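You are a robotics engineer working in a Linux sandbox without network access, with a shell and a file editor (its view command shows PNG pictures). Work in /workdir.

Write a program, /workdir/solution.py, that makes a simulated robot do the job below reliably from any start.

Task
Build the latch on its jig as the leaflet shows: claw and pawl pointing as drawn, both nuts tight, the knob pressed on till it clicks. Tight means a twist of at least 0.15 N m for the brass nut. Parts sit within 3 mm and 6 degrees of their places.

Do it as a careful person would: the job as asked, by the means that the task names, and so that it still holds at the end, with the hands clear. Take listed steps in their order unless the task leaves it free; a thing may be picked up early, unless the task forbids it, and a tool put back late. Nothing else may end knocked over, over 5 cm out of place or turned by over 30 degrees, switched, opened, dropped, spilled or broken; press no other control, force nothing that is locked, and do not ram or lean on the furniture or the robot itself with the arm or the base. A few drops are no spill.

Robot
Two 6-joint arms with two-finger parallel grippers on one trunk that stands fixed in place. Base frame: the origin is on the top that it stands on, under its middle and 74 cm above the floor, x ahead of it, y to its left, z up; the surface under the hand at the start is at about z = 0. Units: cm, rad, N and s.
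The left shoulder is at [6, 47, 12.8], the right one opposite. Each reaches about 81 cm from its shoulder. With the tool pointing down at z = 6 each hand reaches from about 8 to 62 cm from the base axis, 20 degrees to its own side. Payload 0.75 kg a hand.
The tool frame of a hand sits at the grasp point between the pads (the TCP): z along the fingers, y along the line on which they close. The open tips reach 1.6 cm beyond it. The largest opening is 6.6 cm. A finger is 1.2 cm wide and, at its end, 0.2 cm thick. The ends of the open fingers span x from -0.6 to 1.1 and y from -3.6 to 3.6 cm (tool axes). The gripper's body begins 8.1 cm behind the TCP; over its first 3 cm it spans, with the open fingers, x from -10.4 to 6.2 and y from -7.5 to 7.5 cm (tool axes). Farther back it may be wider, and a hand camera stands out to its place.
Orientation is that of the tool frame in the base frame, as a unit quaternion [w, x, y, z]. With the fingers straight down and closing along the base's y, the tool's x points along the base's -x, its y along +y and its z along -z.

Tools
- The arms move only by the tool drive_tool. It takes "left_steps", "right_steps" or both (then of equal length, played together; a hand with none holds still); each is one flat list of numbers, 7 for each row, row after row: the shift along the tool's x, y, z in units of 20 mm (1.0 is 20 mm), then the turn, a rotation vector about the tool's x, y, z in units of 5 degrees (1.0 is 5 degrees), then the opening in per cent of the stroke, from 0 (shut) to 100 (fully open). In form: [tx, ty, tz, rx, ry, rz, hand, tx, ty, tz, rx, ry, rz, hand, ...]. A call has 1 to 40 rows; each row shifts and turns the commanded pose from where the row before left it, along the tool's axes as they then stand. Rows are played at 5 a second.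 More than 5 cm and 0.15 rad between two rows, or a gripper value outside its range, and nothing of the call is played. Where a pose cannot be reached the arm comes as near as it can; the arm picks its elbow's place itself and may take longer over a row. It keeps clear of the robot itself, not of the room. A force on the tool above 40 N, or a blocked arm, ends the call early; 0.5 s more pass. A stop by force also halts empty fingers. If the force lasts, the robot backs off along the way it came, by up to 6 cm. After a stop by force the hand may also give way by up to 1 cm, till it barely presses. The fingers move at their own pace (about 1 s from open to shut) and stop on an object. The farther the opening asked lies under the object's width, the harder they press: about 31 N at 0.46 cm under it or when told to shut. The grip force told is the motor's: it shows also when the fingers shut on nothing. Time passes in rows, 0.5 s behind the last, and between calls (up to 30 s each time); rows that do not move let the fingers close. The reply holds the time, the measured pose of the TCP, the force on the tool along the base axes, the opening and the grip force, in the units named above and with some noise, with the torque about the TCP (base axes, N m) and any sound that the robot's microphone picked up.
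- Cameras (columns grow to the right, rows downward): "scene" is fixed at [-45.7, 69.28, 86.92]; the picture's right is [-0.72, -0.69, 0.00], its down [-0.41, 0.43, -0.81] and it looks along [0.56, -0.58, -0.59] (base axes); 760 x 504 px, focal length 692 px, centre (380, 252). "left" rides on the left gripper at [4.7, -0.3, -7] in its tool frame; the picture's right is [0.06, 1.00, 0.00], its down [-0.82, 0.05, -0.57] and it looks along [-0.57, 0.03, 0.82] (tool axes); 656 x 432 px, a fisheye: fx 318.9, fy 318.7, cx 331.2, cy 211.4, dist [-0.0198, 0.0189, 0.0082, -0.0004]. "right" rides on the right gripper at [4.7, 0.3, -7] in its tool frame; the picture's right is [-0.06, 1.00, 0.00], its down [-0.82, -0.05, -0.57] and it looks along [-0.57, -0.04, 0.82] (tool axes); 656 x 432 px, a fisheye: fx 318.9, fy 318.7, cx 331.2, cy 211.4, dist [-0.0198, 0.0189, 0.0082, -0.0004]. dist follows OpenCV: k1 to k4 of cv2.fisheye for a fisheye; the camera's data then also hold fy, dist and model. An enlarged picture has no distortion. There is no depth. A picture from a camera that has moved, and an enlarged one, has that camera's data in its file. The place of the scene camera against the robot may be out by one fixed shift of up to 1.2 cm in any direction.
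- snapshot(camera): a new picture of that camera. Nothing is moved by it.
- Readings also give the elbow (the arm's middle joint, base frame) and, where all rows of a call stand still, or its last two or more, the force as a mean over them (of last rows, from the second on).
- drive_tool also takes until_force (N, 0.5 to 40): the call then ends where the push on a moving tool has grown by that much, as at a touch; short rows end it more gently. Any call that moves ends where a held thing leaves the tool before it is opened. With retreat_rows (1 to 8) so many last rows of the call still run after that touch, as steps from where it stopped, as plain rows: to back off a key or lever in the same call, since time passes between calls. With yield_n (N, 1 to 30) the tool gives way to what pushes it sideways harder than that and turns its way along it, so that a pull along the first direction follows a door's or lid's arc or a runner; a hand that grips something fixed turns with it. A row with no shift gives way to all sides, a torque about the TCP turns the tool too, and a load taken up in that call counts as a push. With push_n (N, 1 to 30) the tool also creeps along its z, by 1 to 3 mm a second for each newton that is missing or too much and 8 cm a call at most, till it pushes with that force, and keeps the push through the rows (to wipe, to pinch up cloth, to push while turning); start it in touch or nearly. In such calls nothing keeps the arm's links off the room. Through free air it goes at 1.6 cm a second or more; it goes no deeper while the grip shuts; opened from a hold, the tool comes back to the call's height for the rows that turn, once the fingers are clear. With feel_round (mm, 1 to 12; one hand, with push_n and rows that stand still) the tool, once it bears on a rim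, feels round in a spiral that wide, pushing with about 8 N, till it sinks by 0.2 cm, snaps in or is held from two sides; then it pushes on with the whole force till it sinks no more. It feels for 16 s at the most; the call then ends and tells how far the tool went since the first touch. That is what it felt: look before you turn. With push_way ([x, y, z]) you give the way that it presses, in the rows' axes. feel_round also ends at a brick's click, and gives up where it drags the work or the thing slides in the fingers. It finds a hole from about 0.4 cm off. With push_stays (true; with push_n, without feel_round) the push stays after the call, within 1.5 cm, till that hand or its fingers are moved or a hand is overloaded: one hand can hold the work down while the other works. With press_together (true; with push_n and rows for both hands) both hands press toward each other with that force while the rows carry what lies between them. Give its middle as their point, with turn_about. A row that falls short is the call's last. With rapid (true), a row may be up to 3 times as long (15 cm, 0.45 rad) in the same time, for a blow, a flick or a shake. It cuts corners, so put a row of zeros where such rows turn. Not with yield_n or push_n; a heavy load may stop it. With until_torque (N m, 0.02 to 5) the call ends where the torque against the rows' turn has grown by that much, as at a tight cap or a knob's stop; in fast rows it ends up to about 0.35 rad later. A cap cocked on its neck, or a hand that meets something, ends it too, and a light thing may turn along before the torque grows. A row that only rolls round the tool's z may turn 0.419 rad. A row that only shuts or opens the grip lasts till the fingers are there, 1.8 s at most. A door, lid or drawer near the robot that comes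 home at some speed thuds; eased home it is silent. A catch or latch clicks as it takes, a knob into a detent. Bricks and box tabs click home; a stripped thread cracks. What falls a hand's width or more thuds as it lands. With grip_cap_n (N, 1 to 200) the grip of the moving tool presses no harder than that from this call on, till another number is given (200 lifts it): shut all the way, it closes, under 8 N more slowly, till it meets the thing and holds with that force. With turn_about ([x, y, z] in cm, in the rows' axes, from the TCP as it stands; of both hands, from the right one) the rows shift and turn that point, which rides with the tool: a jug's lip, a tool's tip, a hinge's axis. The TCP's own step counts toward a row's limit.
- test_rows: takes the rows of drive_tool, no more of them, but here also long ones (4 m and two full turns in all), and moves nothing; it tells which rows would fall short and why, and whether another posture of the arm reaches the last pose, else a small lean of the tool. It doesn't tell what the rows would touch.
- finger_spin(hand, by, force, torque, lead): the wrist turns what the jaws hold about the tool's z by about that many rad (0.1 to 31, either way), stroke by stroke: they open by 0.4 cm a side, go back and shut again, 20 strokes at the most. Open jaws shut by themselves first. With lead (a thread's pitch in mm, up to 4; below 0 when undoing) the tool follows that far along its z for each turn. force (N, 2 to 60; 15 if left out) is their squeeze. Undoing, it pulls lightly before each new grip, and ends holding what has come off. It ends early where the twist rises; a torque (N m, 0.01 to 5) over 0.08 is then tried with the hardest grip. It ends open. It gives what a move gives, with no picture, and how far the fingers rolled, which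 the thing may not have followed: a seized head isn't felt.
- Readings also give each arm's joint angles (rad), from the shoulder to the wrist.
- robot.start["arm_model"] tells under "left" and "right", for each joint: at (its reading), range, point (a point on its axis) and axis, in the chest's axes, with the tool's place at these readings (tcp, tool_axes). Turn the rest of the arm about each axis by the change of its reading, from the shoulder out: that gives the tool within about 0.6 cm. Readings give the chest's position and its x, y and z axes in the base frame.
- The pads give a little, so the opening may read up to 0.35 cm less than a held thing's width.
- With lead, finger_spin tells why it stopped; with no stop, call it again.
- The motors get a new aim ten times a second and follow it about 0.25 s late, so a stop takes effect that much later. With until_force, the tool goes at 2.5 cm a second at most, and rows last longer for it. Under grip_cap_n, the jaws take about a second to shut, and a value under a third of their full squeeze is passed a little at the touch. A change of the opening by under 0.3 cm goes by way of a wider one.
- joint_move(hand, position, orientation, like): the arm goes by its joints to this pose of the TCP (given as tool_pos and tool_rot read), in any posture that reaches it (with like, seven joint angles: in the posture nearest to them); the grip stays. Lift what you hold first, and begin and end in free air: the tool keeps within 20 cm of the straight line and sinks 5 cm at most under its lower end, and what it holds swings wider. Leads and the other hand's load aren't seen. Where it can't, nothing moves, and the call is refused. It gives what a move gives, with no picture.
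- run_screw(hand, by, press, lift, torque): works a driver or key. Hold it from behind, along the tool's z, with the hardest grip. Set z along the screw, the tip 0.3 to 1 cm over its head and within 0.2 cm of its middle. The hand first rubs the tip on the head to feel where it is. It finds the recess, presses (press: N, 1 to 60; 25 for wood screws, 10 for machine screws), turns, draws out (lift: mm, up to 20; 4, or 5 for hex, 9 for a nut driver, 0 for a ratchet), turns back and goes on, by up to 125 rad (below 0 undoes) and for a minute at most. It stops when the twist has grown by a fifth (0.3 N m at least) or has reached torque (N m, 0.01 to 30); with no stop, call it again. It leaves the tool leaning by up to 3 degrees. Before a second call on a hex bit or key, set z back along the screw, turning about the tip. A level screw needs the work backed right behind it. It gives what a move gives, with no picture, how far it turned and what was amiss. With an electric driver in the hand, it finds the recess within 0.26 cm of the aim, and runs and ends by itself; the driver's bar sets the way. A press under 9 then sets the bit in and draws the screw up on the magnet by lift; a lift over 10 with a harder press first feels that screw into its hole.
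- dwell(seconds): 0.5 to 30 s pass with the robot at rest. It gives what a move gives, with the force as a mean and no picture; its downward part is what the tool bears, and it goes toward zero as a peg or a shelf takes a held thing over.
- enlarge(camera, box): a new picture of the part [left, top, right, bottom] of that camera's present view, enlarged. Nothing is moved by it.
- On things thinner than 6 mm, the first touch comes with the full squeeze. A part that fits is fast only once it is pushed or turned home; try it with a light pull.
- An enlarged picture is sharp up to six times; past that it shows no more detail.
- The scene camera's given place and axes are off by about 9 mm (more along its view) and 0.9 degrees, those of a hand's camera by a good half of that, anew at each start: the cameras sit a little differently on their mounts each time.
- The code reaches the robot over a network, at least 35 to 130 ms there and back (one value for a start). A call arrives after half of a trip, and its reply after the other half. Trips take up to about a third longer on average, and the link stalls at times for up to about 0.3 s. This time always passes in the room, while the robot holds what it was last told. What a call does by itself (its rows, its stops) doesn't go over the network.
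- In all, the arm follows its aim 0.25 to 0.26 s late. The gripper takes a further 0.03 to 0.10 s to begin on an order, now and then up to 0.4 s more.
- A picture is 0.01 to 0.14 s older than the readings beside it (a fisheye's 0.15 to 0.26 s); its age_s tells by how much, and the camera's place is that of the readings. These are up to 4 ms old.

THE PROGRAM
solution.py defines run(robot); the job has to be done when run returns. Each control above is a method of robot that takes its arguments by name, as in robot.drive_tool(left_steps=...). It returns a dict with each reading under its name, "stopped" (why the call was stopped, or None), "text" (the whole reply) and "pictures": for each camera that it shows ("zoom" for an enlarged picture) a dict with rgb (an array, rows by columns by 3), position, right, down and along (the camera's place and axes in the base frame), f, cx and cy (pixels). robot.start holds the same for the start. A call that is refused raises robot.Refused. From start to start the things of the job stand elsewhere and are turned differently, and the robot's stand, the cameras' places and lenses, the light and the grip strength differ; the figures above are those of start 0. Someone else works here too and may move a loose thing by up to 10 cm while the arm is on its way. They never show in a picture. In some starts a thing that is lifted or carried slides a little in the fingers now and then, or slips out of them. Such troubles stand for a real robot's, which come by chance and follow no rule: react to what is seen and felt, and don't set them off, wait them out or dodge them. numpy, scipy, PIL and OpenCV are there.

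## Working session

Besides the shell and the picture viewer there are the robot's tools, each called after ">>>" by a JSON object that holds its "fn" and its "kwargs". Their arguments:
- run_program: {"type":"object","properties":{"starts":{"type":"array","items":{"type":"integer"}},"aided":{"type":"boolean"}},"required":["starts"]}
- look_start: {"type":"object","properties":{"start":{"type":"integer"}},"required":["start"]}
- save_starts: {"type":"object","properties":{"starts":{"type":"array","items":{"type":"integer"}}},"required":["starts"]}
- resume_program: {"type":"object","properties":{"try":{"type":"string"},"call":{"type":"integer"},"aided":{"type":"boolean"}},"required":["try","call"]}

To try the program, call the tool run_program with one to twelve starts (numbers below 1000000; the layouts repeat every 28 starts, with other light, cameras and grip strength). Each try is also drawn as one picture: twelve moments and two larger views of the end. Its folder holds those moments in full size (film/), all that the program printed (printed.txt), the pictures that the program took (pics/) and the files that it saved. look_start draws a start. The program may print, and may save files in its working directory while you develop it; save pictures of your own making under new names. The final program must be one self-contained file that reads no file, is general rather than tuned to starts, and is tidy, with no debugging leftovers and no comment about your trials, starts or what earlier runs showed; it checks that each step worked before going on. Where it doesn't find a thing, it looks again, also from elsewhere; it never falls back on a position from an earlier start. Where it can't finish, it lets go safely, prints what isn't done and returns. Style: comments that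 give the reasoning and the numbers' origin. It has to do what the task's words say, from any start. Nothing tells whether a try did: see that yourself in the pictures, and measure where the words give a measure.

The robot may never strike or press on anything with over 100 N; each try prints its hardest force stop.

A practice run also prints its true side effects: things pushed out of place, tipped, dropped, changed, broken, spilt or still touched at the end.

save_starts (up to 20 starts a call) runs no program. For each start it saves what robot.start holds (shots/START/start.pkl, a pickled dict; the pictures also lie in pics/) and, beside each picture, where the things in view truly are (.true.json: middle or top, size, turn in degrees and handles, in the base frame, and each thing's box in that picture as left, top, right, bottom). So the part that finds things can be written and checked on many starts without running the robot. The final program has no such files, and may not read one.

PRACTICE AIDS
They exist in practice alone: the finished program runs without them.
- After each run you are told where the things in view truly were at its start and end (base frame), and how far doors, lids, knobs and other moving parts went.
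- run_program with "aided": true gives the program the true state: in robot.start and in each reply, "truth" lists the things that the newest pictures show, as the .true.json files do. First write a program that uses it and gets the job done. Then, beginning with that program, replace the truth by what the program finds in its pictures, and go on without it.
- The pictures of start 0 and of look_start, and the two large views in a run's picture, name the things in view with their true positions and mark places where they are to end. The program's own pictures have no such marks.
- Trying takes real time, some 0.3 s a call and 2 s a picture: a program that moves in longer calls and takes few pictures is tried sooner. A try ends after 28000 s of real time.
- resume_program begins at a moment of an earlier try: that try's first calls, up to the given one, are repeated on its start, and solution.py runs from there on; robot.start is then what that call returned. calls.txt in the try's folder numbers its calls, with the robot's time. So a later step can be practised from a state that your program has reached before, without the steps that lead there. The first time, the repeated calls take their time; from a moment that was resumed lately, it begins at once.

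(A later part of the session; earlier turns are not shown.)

```bash
cd /workdir; awk '/PLAN knob/{f=1} f' runs/041_start250/log.txt | grep -v "creep\| jig ok" | cut -c1-150 | head -130
```

```text
 1021 PLAN knob left 0.61 0.11 0.28
 1039   v93 l knob ok sup 0.98 shown 1.00 sur 3 [0.18 0.6  2.32] [ 0.07 -0.03 -0.01] post 0.98 
 1039 refound 0.86
 1042   v94 l knob ok sup 0.93 shown 1.00 sur 4 [0.19 0.07 1.76] [0.05 0.03 0.02] post 0.92 
 1049 grip knob 17.00 18.00 [-1.93  0.67  2.57 -0.01 -0.01 -0.  ]
 1052   v95 l knob ok sup 0.88 shown 0.92 sur 3 [-0.78 -0.11  1.57] [-0.61  0.42  0.02] post 0.89 
 1065   v96 l pawl NO sup 0.58 shown 0.14 sur 1 [ 0.1  -0.12 -0.27] [-0.01 -0.01 -0.17]  
 1065 STRAYED knob 0.71 0.90
 1065   v96 l knob ok sup 0.90 shown 0.85 sur 1 [-1.36 -0.38 -3.86] [-0.77  5.35  0.29] post 0.89 
 1069   v97 l pawl NO sup 0.53 shown 0.10 sur 1 [-0.25 -0.08  0.44] [ 0.07 -0.05 -0.04]  
 1069   v97 l knob ok sup 0.91 shown 0.85 sur 2 [ 0.11 -0.04 -0.02] [0.23 0.93 0.61] post 0.88 
 1070 miss [0.49]
 1071 miss [0.61]
 1072 miss [0.33]
 1073 down 11.74 [ 0.19 -0.15  0.87] [0.2 0.2 2.6]
 1074 down 9.74 [-0.17 -0.95  0.93] [-0.5 -0.6  4.8]
 1076 down 7.24 [ 0.25 -1.55  3.27] [ 0.3 -1.4  8.3]
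 1077   v98 l knob ok sup 0.90 shown 0.85 sur 0 [ 0.16 -0.05 -0.16] [ 0.08 -0.91  0.37] post 0.87 
 1077 heights [11.06]
 1081   v99 l pawl ok sup 0.67 shown 0.12 sur 1 [0.23 0.39 0.21] [-0.02  0.15  0.06] post 0.62 
 1081   v99 l knob ok sup 0.92 shown 0.85 sur 0 [-0.04 -0.06 -0.22] [ 0.11 -0.12  0.06] post 0.85 
 1082 miss [1.07]
 1083 miss [0.74]
 1084 miss [0.94]
 1085 miss [0.75]
 1086 down 11.74 [0.52 0.64 0.37] [ 0.8 -0.8  2.4]
 1087 down 9.74 [0.42 0.68 0.78] [-1.5  0.2  7.2]
 1089 down 7.24 [0.6  0.51 3.17] [-2.2  0.9  8.6]
 1090   v100 l knob ok sup 0.89 shown 0.84 sur 0 [-0.11 -0.04 -0.15] [ 0.02 -0.24  0.11] post 0.79 
 1090 heights [10.64]
 1094   v101 l pawl NO sup 0.52 shown 0.15 sur 0 [0.11 0.17 0.14] [ 0.02  0.01 -0.01]  
 1094   v101 l knob ok sup 0.90 shown 0.84 sur 0 [0.04 0.1  0.07] [ 0.04 -0.06  0.05] post 0.84 
 1096 miss [0.75]
 1097 miss [1.06]
 1098 miss [1.18]
 1099 miss [2.05]
 1102   v102 l pawl NO sup 0.53 shown 0.11 sur 0 [-0.04  0.06  0.1 ] [0.01 0.01 0.1 ]  
 1102   v102 l knob ok sup 0.88 shown 0.83 sur 2 [ 0.17  0.09 -0.11] [0.03 0.72 0.11] post 0.82 
 1104 miss [1.03]
 1105 miss [1.25]
 1106 miss [1.22]
 1107 miss [0.93]
 1108 down 11.74 [-1.34 -0.3  -0.33] [ 0.8 -2.3  2.7]
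 1109 down 9.74 [-0.85 -0.78  0.86] [-0.5  2.   3.4]
 1110 down 7.24 [-0.75 -1.22  3.08] [-0.2 -0.9  7.1]
 1111   v103 l knob ok sup 0.90 shown 0.85 sur 1 [-0.43  0.16  0.05] [-0.02 -0.26  0.1 ] post 0.88 
 1111 heights [10.76]
 1116   v104 l pawl NO sup 0.66 shown 0.08 sur 0 [-0.02 -0.03  0.1 ] [ 0.01 -0.03 -0.01]  
 1116   v104 l knob ok sup 0.85 shown 0.84 sur 3 [ 0.24 -0.1  -0.14] [0.1  0.61 0.13] post 0.80 
 1118 miss [0.25]
 1119 miss [0.15]
 1120 miss [0.24]
 1121 down 11.74 [-0.27 -0.39  1.55] [0.1 0.2 2.1]
 1122 down 9.74 [-0.1  -0.6   1.95] [0.2 0.5 2.7]
 1123 down 7.24 [ 0.09 -1.56  2.95] [-0.1 -1.2  7.4]
 1124 down 4.24 [ 0.71 -2.5   5.7 ] [-0.4 -1.2 14. ]
 1126   v105 l knob ok sup 0.93 shown 0.84 sur 0 [-0.11  0.02  0.64] [ 0.04  0.51 -0.25] post 0.92 
 1126 heights [10.61]
 1129   v106 l pawl NO sup 0.64 shown 0.10 sur 0 [ 0.01 -0.07  0.01] [ 0.  0. -0.]  
 1129   v106 l knob ok sup 0.92 shown 0.84 sur 4 [ 0.38  0.04 -0.09] [0.07 0.04 0.04] post 0.86 
 1131 miss [0.48]
 1132 miss [1.35]
 1132 miss [1.49]
 1134 miss [0.36]
 1135 down 11.74 [-0.39  0.54 -1.44] [-2.2  3.7  1.7]
 1136 down 9.74 [-0.27  0.32  0.49] [-1.1  2.2  3.5]
 1137 down 7.24 [ 0.22 -0.56  3.39] [-1.6  1.2  7.2]
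 1138   v107 l knob ok sup 0.95 shown 0.84 sur 0 [-0.04  0.01  0.31] [-0.01 -0.08 -0.1 ] post 0.93 
 1138 heights [12.88]
 1142   v108 l pawl ok sup 0.66 shown 0.12 sur 1 [0.16 0.23 0.46] [-0.01  0.08 -0.01] post 0.64 
 1142   v108 l knob ok sup 0.93 shown 0.85 sur 1 [-0.11 -0.13 -0.05] [ 0.03 -0.22 -0.03] post 0.91 
 1143 miss [1.5]
 1144 miss [0.97]
 1145 miss [1.08]
 1146 down 11.74 [ 0.82  0.73 -0.4 ] [ 0.5 -1.3  2.3]
 1147 down 9.74 [1.   0.4  1.09] [-1.1  0.   5.4]
 1148 down 7.24 [ 1.42 -0.65  3.45] [-1.1  0.8  9. ]
 1149   v109 l knob ok sup 0.95 shown 0.84 sur 0 [0.27 0.08 0.36] [-0.    0.27 -0.23] post 0.93 
 1149 heights [11.06]
 1153   v110 l pawl NO sup 0.52 shown 0.11 sur 0 [-0.   -0.04 -0.06] [-0.01 -0.02  0.02]  
 1153 STRAYED knob 0.89 0.94
 1153   v110 l knob ok sup 0.94 shown 0.88 sur 0 [-0.23 -0.51  0.36] [-0.42  0.08  0.55] post 0.92 
 1155 miss [0.82]
 1156 miss [0.83]
 1157 miss [1.01]
 1158 down 11.74 [ 0.14 -0.83  0.69] [ 1.4 -1.2  2.9]
 1159 down 9.74 [ 0.15 -0.76  1.41] [-0.5  1.8  3.8]
 1160 down 7.24 [ 0.45 -1.71  3.72] [-0.7  0.4  7.5]
 1161   v111 l knob ok sup 0.92 shown 0.86 sur 1 [ 0.22  0.5  -0.56] [ 0.15 -0.87 -0.08] post 0.90 
 1161 heights [11.2]
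 1165   v112 l pawl NO sup 0.61 shown 0.11 sur 0 [0.08 0.02 0.11] [ 0.02 -0.09  0.01]  
 1165   v112 l knob ok sup 0.94 shown 0.84 sur 0 [-0.02 -0.08  0.01] [0.07 0.63 0.15] post 0.91 
 1166 miss [1.9]
 1167 miss [0.3]
 1168 miss [0.33]
 1169 down 11.74 [-0.06  0.32 -0.67] [ 0.7 -1.1  3. ]
 1171 down 9.74 [-0.39  0.09  0.71] [ 0.3 -0.8  7. ]
 1172 down 7.24 [ 0.04 -0.69  3.25] [-1.4  1.  10.9]
 1173   v113 l knob ok sup 0.94 shown 0.86 sur 0 [-0.03 -0.11  0.2 ] [ 0.06 -0.84  0.09] post 0.88 
 1173 heights [11.05]
 1176   v114 l pawl NO sup 0.51 shown 0.12 sur 0 [ 0.03 -0.02 -0.07] [-0.01 -0.04  0.02]  
 1176   v114 l knob ok sup 0.91 shown 0.84 sur 2 [0.2  0.13 0.09] [0.   0.72 0.19] post 0.88 
 1178 miss [0.99]
 1179 miss [0.96]
 1180 miss [0.68]
 1181 down 11.74 [0.1  0.31 0.08] [ 1.8 -0.4  2. ]
 1182 down 9.74 [ 0.31 -0.11  0.91] [0.4 0.2 4.4]
 1183 down 7.24 [ 0.44 -0.89  3.35] [-0.5 -0.5 10.4]
 1184   v115 l knob ok sup 0.95 shown 0.84 sur 1 [-0.39  0.06  0.14] [-0.12  0.26 -0.05] post 0.91 
 1184 heights [11.01]
 1188   v116 l pawl NO sup 0.51 shown 0.11 sur 0 [-0.07 -0.04 -0.05] [-0.01 -0.02  0.05]  
 1188   v116 l knob ok sup 0.91 shown 0.84 sur 0 [ 0.12 -0.05  0.2 ] [ 0.05 -0.05  0.11] post 0.92 
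 1189 miss [1.28]
 1190 miss [0.99]
 1191 miss [0.57]
 1192 down 11.74 [-0.15 -0.63  0.25] [-1.1  0.2  2.2]
 1194 down 9.74 [ 0.31 -1.16  0.93] [-0.4 -0.1  3.5]
 1195 down 7.24 [ 0.71 -1.7   3.24] [-0.7  0.4  9.3]
 1196   v117 l knob ok sup 0.94 shown 0.84 sur 0 [ 0.38 -0.02 -0.11] [ 0.01 -0.45 -0.  ] post 0.92 
 1196 heights [11.62]
 1200   v118 l pawl NO sup 0.44 shown 0.10 sur 0 [-0.    0.03  0.14] [-0.01 -0.02  0.02]  
 1200   v118 l knob ok sup 0.95 shown 0.86 sur 1 [-0.12 -0.15 -0.04] [ 0.02 -0.13  0.03] post 0.88 
 1201 miss [0.64]
 1202 miss [1.53]
 1203 miss [1.41]
 1204 down 11.74 [ 1.14  0.81 -0.15] [-0.4  2.7  1.1]
 1205 down 9.74 [ 1.21 -0.1   1.23] [ 0.5 -2.6  5.6]
 1206 down 7.24 [ 1.51 -0.65  3.55] [ 0.  -1.   9.5]
 1208   v119 l knob ok sup 0.95 shown 0.85 sur 0 [-0.23  0.28 -0.05] [-0.03  0.56  0.05] post 0.94 
 1208 heights [11.22]
```

```bash
cd /workdir; ls; ls src dev old; wc -l src/*; cat final.py
```

```text
__pycache__
dev
final.py
mk.sh
old
pics
runs
shots
solution.py
src
start0
view
dev:
a1.py
an1.py
an2.py
an3.py
an4.py
an5.py
an6.py
an7.py
an8.py
an9.py
ba.py
ba1.py
ba2.py
ba3.py
ba4.py
ba5.py
base0.py
cal_fit.pkl
cmp_plans.py
drop.py
drop2.py
exp10.py
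exp11.py
exp12.py
exp13.py
exp2.py
exp3.py
exp4.py
exp5.py
exp6.py
exp7.py
exp8.py
exp9.py
f1.py
f2.py
f3.py
full.py
k.txt
leaf.pkl
lf.py
lf2.py
lf3.py
lf4.py
lf5.py
lf6.py
lf7.py
lf8.py
log.py
m1.py
m2.py
m3.py
m4.py
mv.py
off.py
q1.py
q2.py
q3.py
q4.py
q5.py
r1.py
r2.py
r3.py
r4.py
rect.py
sb.py
sb2.py
sb3.py
sb4.py
st.py
sum.py
sv.py
t1.py
t2.py
t3.py
t4.py
t5.py
t6.py
t7.py
t8.py
u.py
vis.py

old:
a_geom.py
b_shapes.py
c_view.py
d0_chain.py
final_039.py
src_039
src_1820
src_2030
src_2205
src_after_034

src:
0_head.txt
a_geom.py
b_shapes.py
c_view.py
d_arm.py
e_filter.py
f_room.py
g_find.py
h_plan.py
i_hands.py
j_job.py
    10 src/0_head.txt
   228 src/a_geom.py
   105 src/b_shapes.py
   283 src/c_view.py
   307 src/d_arm.py
   136 src/e_filter.py
   171 src/f_room.py
   297 src/g_find.py
   182 src/h_plan.py
   120 src/i_hands.py
   484 src/j_job.py
  2323 total
"""Builds the tidy solution.py from src/."""
import ast, glob, re, sys
head = open('src/0_head.txt').read()
text = ''.join(open(p).read() for p in sorted(glob.glob('src/[a-z]_*.py')))
lines = [l for l in text.split('\n') if not re.match(r'\s*(note|checkpoint)\(.*\)$', l) and not l.endswith('# dev')]
text = head + '\n'.join(lines)
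tree = ast.parse(text)
open('solution.py', 'w').write(text)
for n, l in enumerate(text.split('\n'), 1):
    if len(l) > 120: print('long', n, len(l), l.strip()[:70])
    if re.search(r'\bnote\(|checkpoint|open\(|pickle|truth|DEV', l): print('dev', n, l)
    if '#' in l and re.search(r'\b(starts?|trials?|runs?|tries|try)\b', l.split('#', 1)[1]): print('word', n, l.strip())
stores, loads = {}, set()
for node in ast.walk(tree):
    if isinstance(node, ast.Name): (loads.add(node.id) if isinstance(node.ctx, ast.Load) else stores.setdefault(node.id, node.lineno))
    elif isinstance(node, ast.Attribute): (loads.add(node.attr) if isinstance(node.ctx, ast.Load) else stores.setdefault(node.attr, node.lineno))
    elif isinstance(node, (ast.FunctionDef, ast.ClassDef)): stores.setdefault(node.name, node.lineno)
    elif isinstance(node, (ast.Import, ast.ImportFrom)):
        for a in node.names: stores.setdefault(a.asname or a.name, node.lineno)
print('unused', {k: v for k, v in stores.items() if k not in loads and not k.startswith('_') and k != 'run'})
for f in ast.walk(tree):
    if isinstance(f, ast.FunctionDef):
        names = [n for n in ast.walk(f) if isinstance(n, ast.Name)]
        used = {n.id for n in names if isinstance(n.ctx, ast.Load)}
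        idle = ({n.id for n in names if isinstance(n.ctx, ast.Store)} | {a.arg for a in f.args.args}) - used - {'_', 'self'}
        if idle: print('idle in', f.name, idle)
print(len(lines), 'lines')
```

```bash
cd /workdir; cat src/0_head.txt; cat src/j_job.py
```

```text
"""Builds the latch on its jig: two bolts, the bracket, pawl and claw, the strap, two nuts and the knob.

The fits leave about a millimetre of play, while the arms' readings are off by several and by degrees.
So nothing is placed by readings alone. Each thing has a shape whose edges are fitted to the hand
cameras' pictures, and one filter learns the poses of the things together with the errors of the arms.
A part is then lined up with its pins in a picture that shows both.

Every step is checked, by sight or by feel. If one fails, the hands are freed, lost parts are looked
for anew and the step begins again.
"""


# ----------------------------------------------------------------------------------------------
# The latch, in the leaflet's order.
# ----------------------------------------------------------------------------------------------
BOLT_TIPS = POCKET_FLOOR + BOLT_LENGTH
LEVER_LEVEL = JIG_TOP + SHEET
NUT_LEVEL = LEVER_LEVEL + LEVER + STRAP
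THREAD = 7.6  # a nut slips over the bolt's end down to this height over its seat; six turns do the rest
TIGHT = 0.15  # N m


class Step(NamedTuple):
    name: str
    kind: str
    seat: np.ndarray  # the part's place on the jig
    entry: float      # how far over its place it meets the pocket or the pins
    pins: tuple = ()  # the steps that put in what it goes over
    drop: float = 0.0  # it is let go this far over its place


def seat(x, y, z, degrees=0.0):
    return shift(x, y, z) @ turn('z', degrees)


STEPS = [
    Step('left bolt', 'bolt', seat(*PIVOTS[0], POCKET_FLOOR), JIG_TOP - POCKET_FLOOR),
    Step('right bolt', 'bolt', seat(*PIVOTS[1], POCKET_FLOOR), JIG_TOP - POCKET_FLOOR),
    Step('bracket', 'bracket', seat(0, 0, JIG_TOP), BOLT_TIPS - JIG_TOP, ('left bolt', 'right bolt')),
    Step('pawl', 'pawl', seat(*PIVOTS[0], LEVER_LEVEL, -0.8), BOLT_TIPS - LEVER_LEVEL, ('left bolt',)),
    Step('claw', 'claw', seat(*PIVOTS[1], LEVER_LEVEL), BOLT_TIPS - LEVER_LEVEL, ('right bolt',)),
    Step('strap', 'strap', seat(0, 0, LEVER_LEVEL + LEVER, 5.87), BOLT_TIPS - LEVER_LEVEL - LEVER,
         ('left bolt', 'right bolt'), drop=3.0),
    Step('left nut', 'nut', seat(*PIVOTS[0], NUT_LEVEL), BOLT_TIPS - NUT_LEVEL, ('left bolt',), drop=THREAD),
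    Step('right nut', 'nut', seat(*PIVOTS[1], NUT_LEVEL), BOLT_TIPS - NUT_LEVEL, ('right bolt',), drop=THREAD),
    Step('knob', 'knob', seat(*PIVOTS[0] + PIN, LEVER_LEVEL + LEVER), PIN_TOP - LEVER, ('pawl',)),
]
# The middles of each part's holes (of a bolt's head), and how far off they may be as they go down.
HOLES = {kind: [(0, 0, 0)] for kind in GRIPS} | {
    'bracket': np.insert(PIVOTS, 2, 0, axis=1), 'strap': [(-34.2, 0, 0), (34.2, 0, 0)]}
CATCH = {'bolt': 0.5, 'bracket': 1.4, 'pawl': 1.3, 'claw': 1.3, 'strap': 1.0, 'nut': 1.0, 'knob': 0.6}
GRIPS_IN_PLACE = FITTING_GRIPS | {  # clear of the parts that have gone on since
    'nut': coaxial(8, 20.5), 'pawl': pinches(shift(-16, 25, 0), 1.2, 19.0, (-54, 126))}
LEVER_UNDER = {'left nut': STEPS[3], 'right nut': STEPS[4]}


class Builder(Hands):
    def __init__(self, robot):
        super().__init__(robot)
        self.fitted, self.last_seen = {}, np.array([300.0, 0, 0])

    def place_of(self, step):
        """The part's place on the jig, going by where the tips of its pins are seen to be."""
        pins = [self.fitted.get(name) for name in step.pins]
        if not pins or None in pins:
            return step.seat
        tips = np.array([apply(pin.local, (*PIN, PIN_TOP) if pin.kind == 'pawl' else (0, 0, BOLT_LENGTH))
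                         for pin in pins])
        degrees = yaw_of(step.seat)
        if len(pins) == 2:
            degrees += math.degrees(math.atan2(*(tips[1] - tips[0])[1::-1]) - math.atan2(*PIVOTS[1][::-1]))
        return seat(*tips.mean(0)[:2], step.seat[2, 3], degrees)

    def goals(self, step):
        """The poses in which the part may be let go, with their costs."""
        place = self.jig.T @ raised(self.place_of(step), step.drop)
        goals = [(0.0, place @ turn('z', angle)) for angle in twins(step.kind)]
        if step.kind == 'bracket':
            # Its flange leans the hand towards the leaflet; tipping it forwards gives the hand room.
            goals += [(degrees / 6, raised(place, 6) @ turn('x', degrees)) for degrees in (6, 12)]
        return goals

    def loose(self, kind):
        return [thing for thing in self.known(kind) if thing not in self.fitted.values()]

    def relay(self, thing, step):
        """Move a part to a free place on the table, from where it can be fitted."""
        plan = self.plan_righting(thing) if thing.toppled() else self.plan_relay(thing, self.goals(step))
        if not plan:  # a closer look and a smaller margin may yet show one
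            self.clearance = max(self.clearance - 0.6, -1.2)
            self.filter.loosen(thing, *lying_doubt(thing, 2, 3))
            if not self.look_again(thing, lying_doubt(thing, 6, 8)):
                raise Missing(thing)
            raise Trouble(f'no grip is free for the {step.kind}')
        note('RELAY', step.name, plan.arm.side, plan.cost, plan.grip.cost, plan.goal[:3, 3], tilt_of(thing.T), tilt_of(plan.goal))
        self.pick(thing, plan.arm, plan.grip)
        self.set_down(plan.arm, plan.goal)

    def fetch(self, step):
        """Take up a part for this step, by way of a free place on the table if no one grip will do."""
        for _ in range(4):
            things = self.loose(step.kind)
            if not things:
                raise Trouble(f'the {step.name} is not to be found')
            # One that lies on the jig is in the way, so it comes first.
            things = [thing for thing in things if np.linalg.norm(thing.middle() - self.jig.middle()) < 70] or things
            plans = [(self.plan(thing, thing.T, self.goals(step), FITTING_GRIPS[step.kind]), thing) for thing in things]
            direct = [pair for pair in plans if pair[0]]
            if direct:
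                plan, thing = min(direct, key=lambda pair: pair[0].cost)
                note('PLAN', step.name, plan.arm.side, plan.cost, plan.grip.cost, tilt_of(plan.goal))
                self.last_seen = thing.middle()
                self.pick(thing, plan.arm, plan.grip)
                return plan
            self.relay(things[0], step)
        raise Trouble(f'no grip suits the {step.kind}')

    def heights(self, thing, step):
        """How far each of the part's holes is over its place."""
        return apply(inv(self.jig.T) @ thing.T, HOLES[step.kind])[:, 2] - step.seat[2, 3]

    @staticmethod
    def lower(arm, tool, heights, entry):
        """Go down to the tool's pose by way of these heights; stop and ease off if the part is held back."""
        for height in heights:
            arm.follow(arm.line(raised(tool, height), 2), rest=1)
            behind = apart(arm.T, raised(tool, height), FINGERTIPS)[:, 2].mean()
            note('down', height, apart(arm.T, raised(tool, height), FINGERTIPS).mean(0), arm.force)
            if behind > 3:
                return arm.follow(arm.line(raised(tool, height + behind), 4), rest=1)
            if height < entry - 4:
                arm.learn_lag(0.3)

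    def insert(self, step, plan):
        """Put the held part into its pocket or over its pins.

        The joints stick and slip by about as much as the fit allows, so this is tried till it goes in.
        The part is lifted for each new try: dragged over the rim, it would swing in the fingers.
        """
        arm, thing = plan.arm, plan.arm.load
        variant = inv(self.jig.T @ self.place_of(step)) @ plan.goal
        entry = step.entry - variant[2, 3]
        inside = 4.5 if step.kind == 'knob' else step.entry - 3.5  # the rest drop home, but the knob is pressed
        around = [self.jig] + [self.fitted[name] for name in step.pins]

        def tool(height=0.0):
            return raised(self.jig.T @ self.place_of(step) @ variant, height) @ inv(thing.local)

        def lined_up(catch):
            for mm in (5, 3.5, 2.5, 1.5):
                if not self.creep(arm, tool(entry), [mm]):
                    return False
                miss = apart(arm.T @ thing.local, tool() @ thing.local, HOLES[step.kind])[:, :2]
                note('miss', np.linalg.norm(miss, axis=1))
                if mm < 3 and np.linalg.norm(miss, axis=1).max() < catch:
                    return True
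            return False

        def goes_in():
            # Short steps lead past the entry. A part that has missed it swings up in the fingers with
            # hardly any force, so on a long way down there is a look in between.
            first = [height for height in entry - np.array([0, 2, 4.5, 7.5]) if height > 1]
            then = list(np.linspace(first[-1], 0, math.ceil(first[-1] / 6) + 1)[1:])
            for heights in [first, then] if first[-1] > 8 else [first + then]:
                self.lower(arm, tool(), heights, entry)
                self.check_load(arm, [self.jig], touched=True)
                note('heights', self.heights(thing, step))
                if self.heights(thing, step).max() > inside:
                    return False
            return True

        self.travel(arm, arm.joints_for(tool(entry + 14), slack=0.09))
        self.check_load(arm, around)
        for attempt in range(12):
            self.creep(arm, tool(entry), (9.5, 7))
            self.check_load(arm, around)
            if lined_up(CATCH[step.kind] + 0.15 * attempt) and goes_in():
                return
            arm.follow(arm.line(tool(entry + 12), 5))
        raise Trouble(f'the {step.name} does not go in')

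    def settle(self, step, thing):
        """From now on expect the part on the jig, in its place."""
        angle = min(twins(step.kind), key=lambda a: abs(wrap(yaw_of(thing.local) - yaw_of(step.seat) - a)))
        self.filter.put(thing, self.jig, self.place_of(step) @ turn('z', angle), (1, 1, 1.5), (2, 2, 3))

    def sits_right(self, step, thing):
        aside = apart(thing.local, step.seat, np.mean(HOLES[step.kind], axis=0))[:2]
        note('INSPECT', step.name, aside, self.heights(thing, step), tilt_of(thing.local), wrap(yaw_of(thing.local) - yaw_of(step.seat), KINDS[step.kind].period or 1e-9))
        return np.abs(self.heights(thing, step)).max() < 2.5 and np.linalg.norm(aside) < 4 and tilt_of(thing.local) < 5

    # --- The nuts

    def over_nut(self, step, arm):
        """The tool on the bolt's axis, turned as it is. Its tips are 7.5 mm over the strap, clear of the hook."""
        axis = self.jig.T @ self.place_of(step) @ shift(0, 0, 7.5 + TIP)
        return axis @ turn('z', yaw_of(inv(axis) @ arm.pose_at(arm.wanted) @ DOWN)) @ DOWN

    def free_roll(self, step, arm):
        """Leave the held nut to its bolt; returns from which angle to which the last joint can turn clockwise."""
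        nut, arm.load = arm.load, None
        self.filter.hand_over(nut, self.jig)
        self.filter.loosen(nut, (0.3, 0.3, THREAD / 2), 0.5)
        obstacles, ends = self.obstacles(arm, ignore=[nut, self.fitted['strap']] + self.known('bolt')), []
        *posture, spin = arm.line(self.over_nut(step, arm), 50)[-1]
        for limit in arm.sign[5] * np.array([-2.75, 2.55]):  # short of its range, to leave room for tightening
            angles = np.linspace(spin, limit, 20)
            free = [self.gap(arm, np.r_[posture, angle], obstacles, 19, 29) > 0 for angle in angles[1:]]
            ends.append(angles[(free + [False]).index(False)])
        note('ROLL', *ends, arm.wanted[5])
        if abs(ends[1] - ends[0]) < 1:
            raise Trouble(f'the hand has no room to turn the {step.name}')
        return ends

    def grip_anew(self, step, arm, angle, aside):
        """Let go of the nut, turn the wrist back to that angle and take the nut again, so far along the pads."""
        arm.set_opening(30)
        for _ in range(3):
            arm.follow(arm.line(raised(self.over_nut(step, arm) @ shift(-aside, 0, 0), 11), 6))
            arm.roll(angle)
            tool = self.over_nut(step, arm) @ shift(-aside, 0, 0)
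            self.creep(arm, tool, (6, 2.5, 0))
            if np.abs(apart(arm.T, tool, FINGERTIPS)).max() < 2.7:
                break
        arm.set_opening(0)
        if not 16 < arm.opening < 23:
            arm.set_opening(30)
            raise Trouble(f'the fingers did not close well on the {step.name}')

    @staticmethod
    def tighten(arm):
        """Turn on in small steps till it is ample or the pads slip; returns the most twist (N m) that the nut bore.

        How much the pads can twist rises and falls as the knurl passes under them, once in 45 degrees.
        """
        most = 0.0
        with contextlib.suppress(Trouble):  # the pads may roll off the nut, or the wrist give up
            for _ in range(18):
                arm.roll(arm.wanted[5] + 0.05 * arm.sign[5], step=0.026, rest=2)
                twisting = -arm.torque @ arm.T[:3, 2] - 0.08  # the wrist's own friction is in the reading
                most = max(most, twisting)
                note('tighten', arm.torque, arm.force, arm.q[5], arm.opening)
                if most > 2 * TIGHT or (most > 1.3 * TIGHT and twisting < most):
                    break
        return most

    def screw_on(self, step, arm):
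        """Run the nut down stroke by stroke. The wrist alone turns, so the hand stays over the bolt."""
        back, ahead = self.free_roll(step, arm)
        for _ in range(math.ceil(55 / abs(ahead - back)) + 2):  # 55 rad are half as much again as the thread has
            self.grip_anew(step, arm, back, 1)
            try:
                arm.roll(ahead, until_torque=TIGHT)
                note('stroke', arm.torque, arm.force, arm.opening)
            except Stopped:
                # For the hard turn the nut has to sit in the middle of the pads, not at the tool's axis.
                self.grip_anew(step, arm, np.clip(arm.q[5], *sorted((back, ahead - 0.6 * arm.sign[5]))), 3)
                if self.tighten(arm) > 1.3 * TIGHT:
                    return arm.set_opening(30)
        raise Trouble(f'the {step.name} does not get tight')

    def slacken(self, step):
        """Undo a nut by a third of a turn, which frees the lever under it."""
        arm = self.hold_in_place(self.fitted[step.name])
        back, ahead = self.free_roll(step, arm)
        self.grip_anew(step, arm, ahead, 3)
        with contextlib.suppress(Trouble):  # as in tightening
            arm.roll(np.clip(ahead - 2.1 * arm.sign[5], *sorted((back, ahead))), step=0.05)
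        note('slackened', arm.torque, arm.force, arm.opening)
        arm.set_opening(30)
        self.back_out(arm, RISE['nut'])
        del self.fitted[step.name]

    def fasten(self, step):
        """Fit a nut. The lever under it may be dragged round as it runs down, and is clamped once it is tight."""
        lever = LEVER_UNDER[step.name]
        for limit in (3, 4, 5, 5):  # degrees; at 5 the knob is 3 mm from its place
            if step.name in self.fitted:
                self.persist(self.slacken, step)
                self.persist(self.straighten, lever)
            self.persist(self.fit, step)
            self.persist(self.look_at_lever, lever)
            note('LEVER', lever.name, self.swing(lever))
            if abs(self.swing(lever)) < limit:
                return
        raise Trouble(f'the {lever.name} does not stay as drawn')

    # --- The levers

    def swing(self, step):
        """How far (degrees) a lever is turned from how it is drawn."""
        return yaw_of(inv(self.jig.T @ step.seat) @ self.fitted[step.name].T)

    def look_at_lever(self, step):
        self.filter.loosen(self.fitted[step.name], 0.3, (0.3, 0.3, 3), about=(0, 0, 0))
        if not self.look_again(self.fitted[step.name], SWUNG):
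            raise Trouble(f'the {step.name} cannot be made out')

    def straighten(self, step):
        """Turn a lever about its bolt till it points as drawn, well within the 6 degrees allowed."""
        lever = self.fitted[step.name]
        for _ in range(3):
            if abs(self.swing(step)) < 2.5:
                return
            note('STRAIGHTEN', step.name, self.swing(step))
            arm = self.hold_in_place(lever)
            self.creep(arm, lever.T @ turn('z', -self.swing(step)) @ inv(lever.local), (0, 0))
            self.let_go(arm, self.jig)
            self.back_out(arm, RISE[step.kind])
            self.settle(step, lever)
            self.look_at_lever(step)

    # --- The knob

    def press_on(self, arm):
        """Press harder by stages till the knob has clicked, which takes some 10 N. At 30 N the pads would slip.

        The microphone can miss a click, so a knob that bears twice that force counts as on, too.
        """
        for push in range(2, 30, 2):
            arm.follow([arm.wanted], push=push, rest=2)
            note('push', push, arm.force, arm.clicked)
            home = arm.force[2] > (12 if any(each.clicked for each in self.arms) else 21)
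            if home or np.linalg.norm(arm.force) > 30:
                break
        arm.follow([arm.wanted], rest=1)
        if not home:
            raise Trouble('the knob does not click')

    # --- Step by step

    def on_its_pin(self, step):
        """The loose part, if any, that is already on the way down to this step's place."""
        for thing in self.loose(step.kind):
            aside = apart(inv(self.jig.T) @ thing.T, step.seat, np.mean(HOLES[step.kind], axis=0))
            if np.linalg.norm(aside[:2]) < 4 and aside[2] < step.entry - 2:
                return thing
        return None

    def hold_in_place(self, thing):
        """Take hold of a part on the jig without lifting it; returns the arm that does."""
        plan = self.plan(thing, thing.T, [(0.0, thing.T)], GRIPS_IN_PLACE[thing.kind])
        if not plan:
            raise Trouble(f'no grip is free for the {thing.kind} on the jig')
        self.take_hold(thing, plan.arm, plan.grip)
        return plan.arm

    def inspect(self, step, thing, arm):
        """See that a part has gone home. One picture tells little of its height, so a doubt gets a second one."""
        if self.look(arm, thing, [self.jig], ASKEW) and self.sits_right(step, thing):
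            return
        self.filter.loosen(thing, 2, 3)
        if not self.look_again(thing, ASKEW):
            raise Missing(thing)
        if not self.sits_right(step, thing):
            raise Trouble(f'the {step.name} does not sit right')

    def fit(self, step):
        started = step.kind in ('nut', 'knob') and self.on_its_pin(step)
        if started:  # it may be fast already, and lifting it would lift the latch: go on from where it is
            arm = self.hold_in_place(started)
        else:
            plan = self.fetch(step)
            for each in self.arms:
                each.clicked = False
            self.insert(step, plan)
            arm = plan.arm
        thing = arm.load
        note('before release', twist(inv(self.jig.T @ step.seat) @ thing.T) * [1, 1, 1, 57.3, 57.3, 57.3])
        if step.kind == 'knob':
            self.press_on(arm)
        if step.kind == 'nut':
            self.screw_on(step, arm)
        else:
            self.let_go(arm, self.jig)
        self.settle(step, thing)
        self.back_out(arm, RISE[step.kind])
        self.inspect(step, thing, arm)
        self.fitted[step.name], self.clearance = thing, 0.0

    def look_in_place(self, lost):
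        """A part that was lost over its place may have dropped into it."""
        step = next((step for step in STEPS if step.kind == lost.kind and step.name not in self.fitted), None)
        self.filter.hand_over(lost, self.jig)
        if step and np.linalg.norm(apart(lost.local, step.seat, np.mean(HOLES[step.kind], axis=0))[:2]) < 15:
            self.settle(step, lost)
            self.filter.loosen(lost, (0, 0, step.entry / 3), 0)
            if self.look_again(lost, ASKEW):
                self.things.append(lost)

    def clear_the_way(self):
        """Move the parts that the bracket's flange would put out of reach, while it is not on yet."""
        for step in STEPS[3:]:
            for thing in self.loose(step.kind):
                if np.linalg.norm(thing.middle() - self.jig.middle()) > 200:
                    continue
                (bracket,) = self.known('bracket')
                lying, bracket.local = bracket.local, self.jig.T @ STEPS[2].seat
                free = self.plan(thing, thing.T, [(0.0, thing.T)], GRIPS[step.kind])
                bracket.local = lying
                if not free:
                    self.relay(thing, step)

    @staticmethod
    def back_off(arm):
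        """Go up from the work; an arm at full stretch has to draw in for that."""
        inwards = unit((arm.shoulder - arm.T[:3, 3]) * (1, 1, 0))
        for way in (40 * UP, 15 * UP, 25 * UP + 15 * inwards):
            if arm.T[2, 3] < 100:
                with contextlib.suppress(Trouble):
                    arm.forget_aim()
                    return arm.follow(arm.line(shift(*way) @ arm.T, 5), rest=2)

    def free_hands(self):
        """Get the hands empty and clear of the work."""
        for arm in self.arms:
            if arm.load and arm.load in self.fastened():
                self.let_go(arm, self.jig)
            elif not arm.load and arm.grip == 0:
                arm.set_opening(arm.opening + SPARE)
            self.back_off(arm)
            if arm.load:
                self.put_away(arm)

    def fastened(self):
        """The parts that must not be lifted."""
        return [*self.fitted.values()] + [self.on_its_pin(step) for step in STEPS if step.kind in ('nut', 'knob')]

    def recover(self, trouble):
        """Free the hands and find all parts again, so that a step can begin anew."""
        note('RECOVER', trouble)
        lost = trouble.thing if isinstance(trouble, Missing) else None
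        for arm in self.arms:
            if not lost:
                arm.setbacks.append(arm.q)
            elif arm.load is lost:
                arm.load = None
                self.filter.hand_over(lost, None)
        if lost in self.things and lost not in self.fitted.values():
            self.last_seen = lost.middle()
            self.upset.add(lost.kind)
            self.free_hands()
            self.things.remove(lost)
            self.look_in_place(lost)
        self.free_hands()
        if self.jig:
            self.find_parts(self.last_seen)

    def persist(self, action, *arguments):
        trouble = None
        for _ in range(10):
            try:
                if trouble:
                    self.recover(trouble)
                return action(*arguments)
            except (Trouble, ValueError) as new:  # the latter is what a fit raises that breaks down
                trouble = new
        raise trouble

    def build(self):
        self.persist(self.get_bearings)
        checkpoint(self, 'bearings')
        with contextlib.suppress(Trouble):  # what cannot be moved now may yet be reached later
            self.persist(self.clear_the_way)
        for step in STEPS:
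            if step.kind == 'nut':
                self.fasten(step)
            else:
                self.persist(self.fit, step)
            if step.kind == 'bracket':  # if it lay on its rest, that shows only now
                self.persist(self.survey, ['bracket rest'], self.last_seen)
            if step.kind in ('pawl', 'claw'):
                self.persist(self.straighten, step)
            checkpoint(self, step.name)

    def withdraw(self):
        for arm in self.arms:
            with contextlib.suppress(Trouble):
                arm.load = None
                arm.set_opening(max(arm.opening + SPARE * (arm.grip == 0), 20))
                self.park(arm)


def run(robot):
    builder = Builder(robot)
    try:
        builder.build()
    except Exception as trouble:  # whatever it was, the hands must end up empty and clear
        note('FAILED', trouble)
        left = [step.name for step in STEPS if step.name not in builder.fitted]
        print(f'Not done: {trouble}. Not fitted: {", ".join(left) or "nothing"}.')
        with contextlib.suppress(Trouble):
            builder.free_hands()
    builder.withdraw()
```

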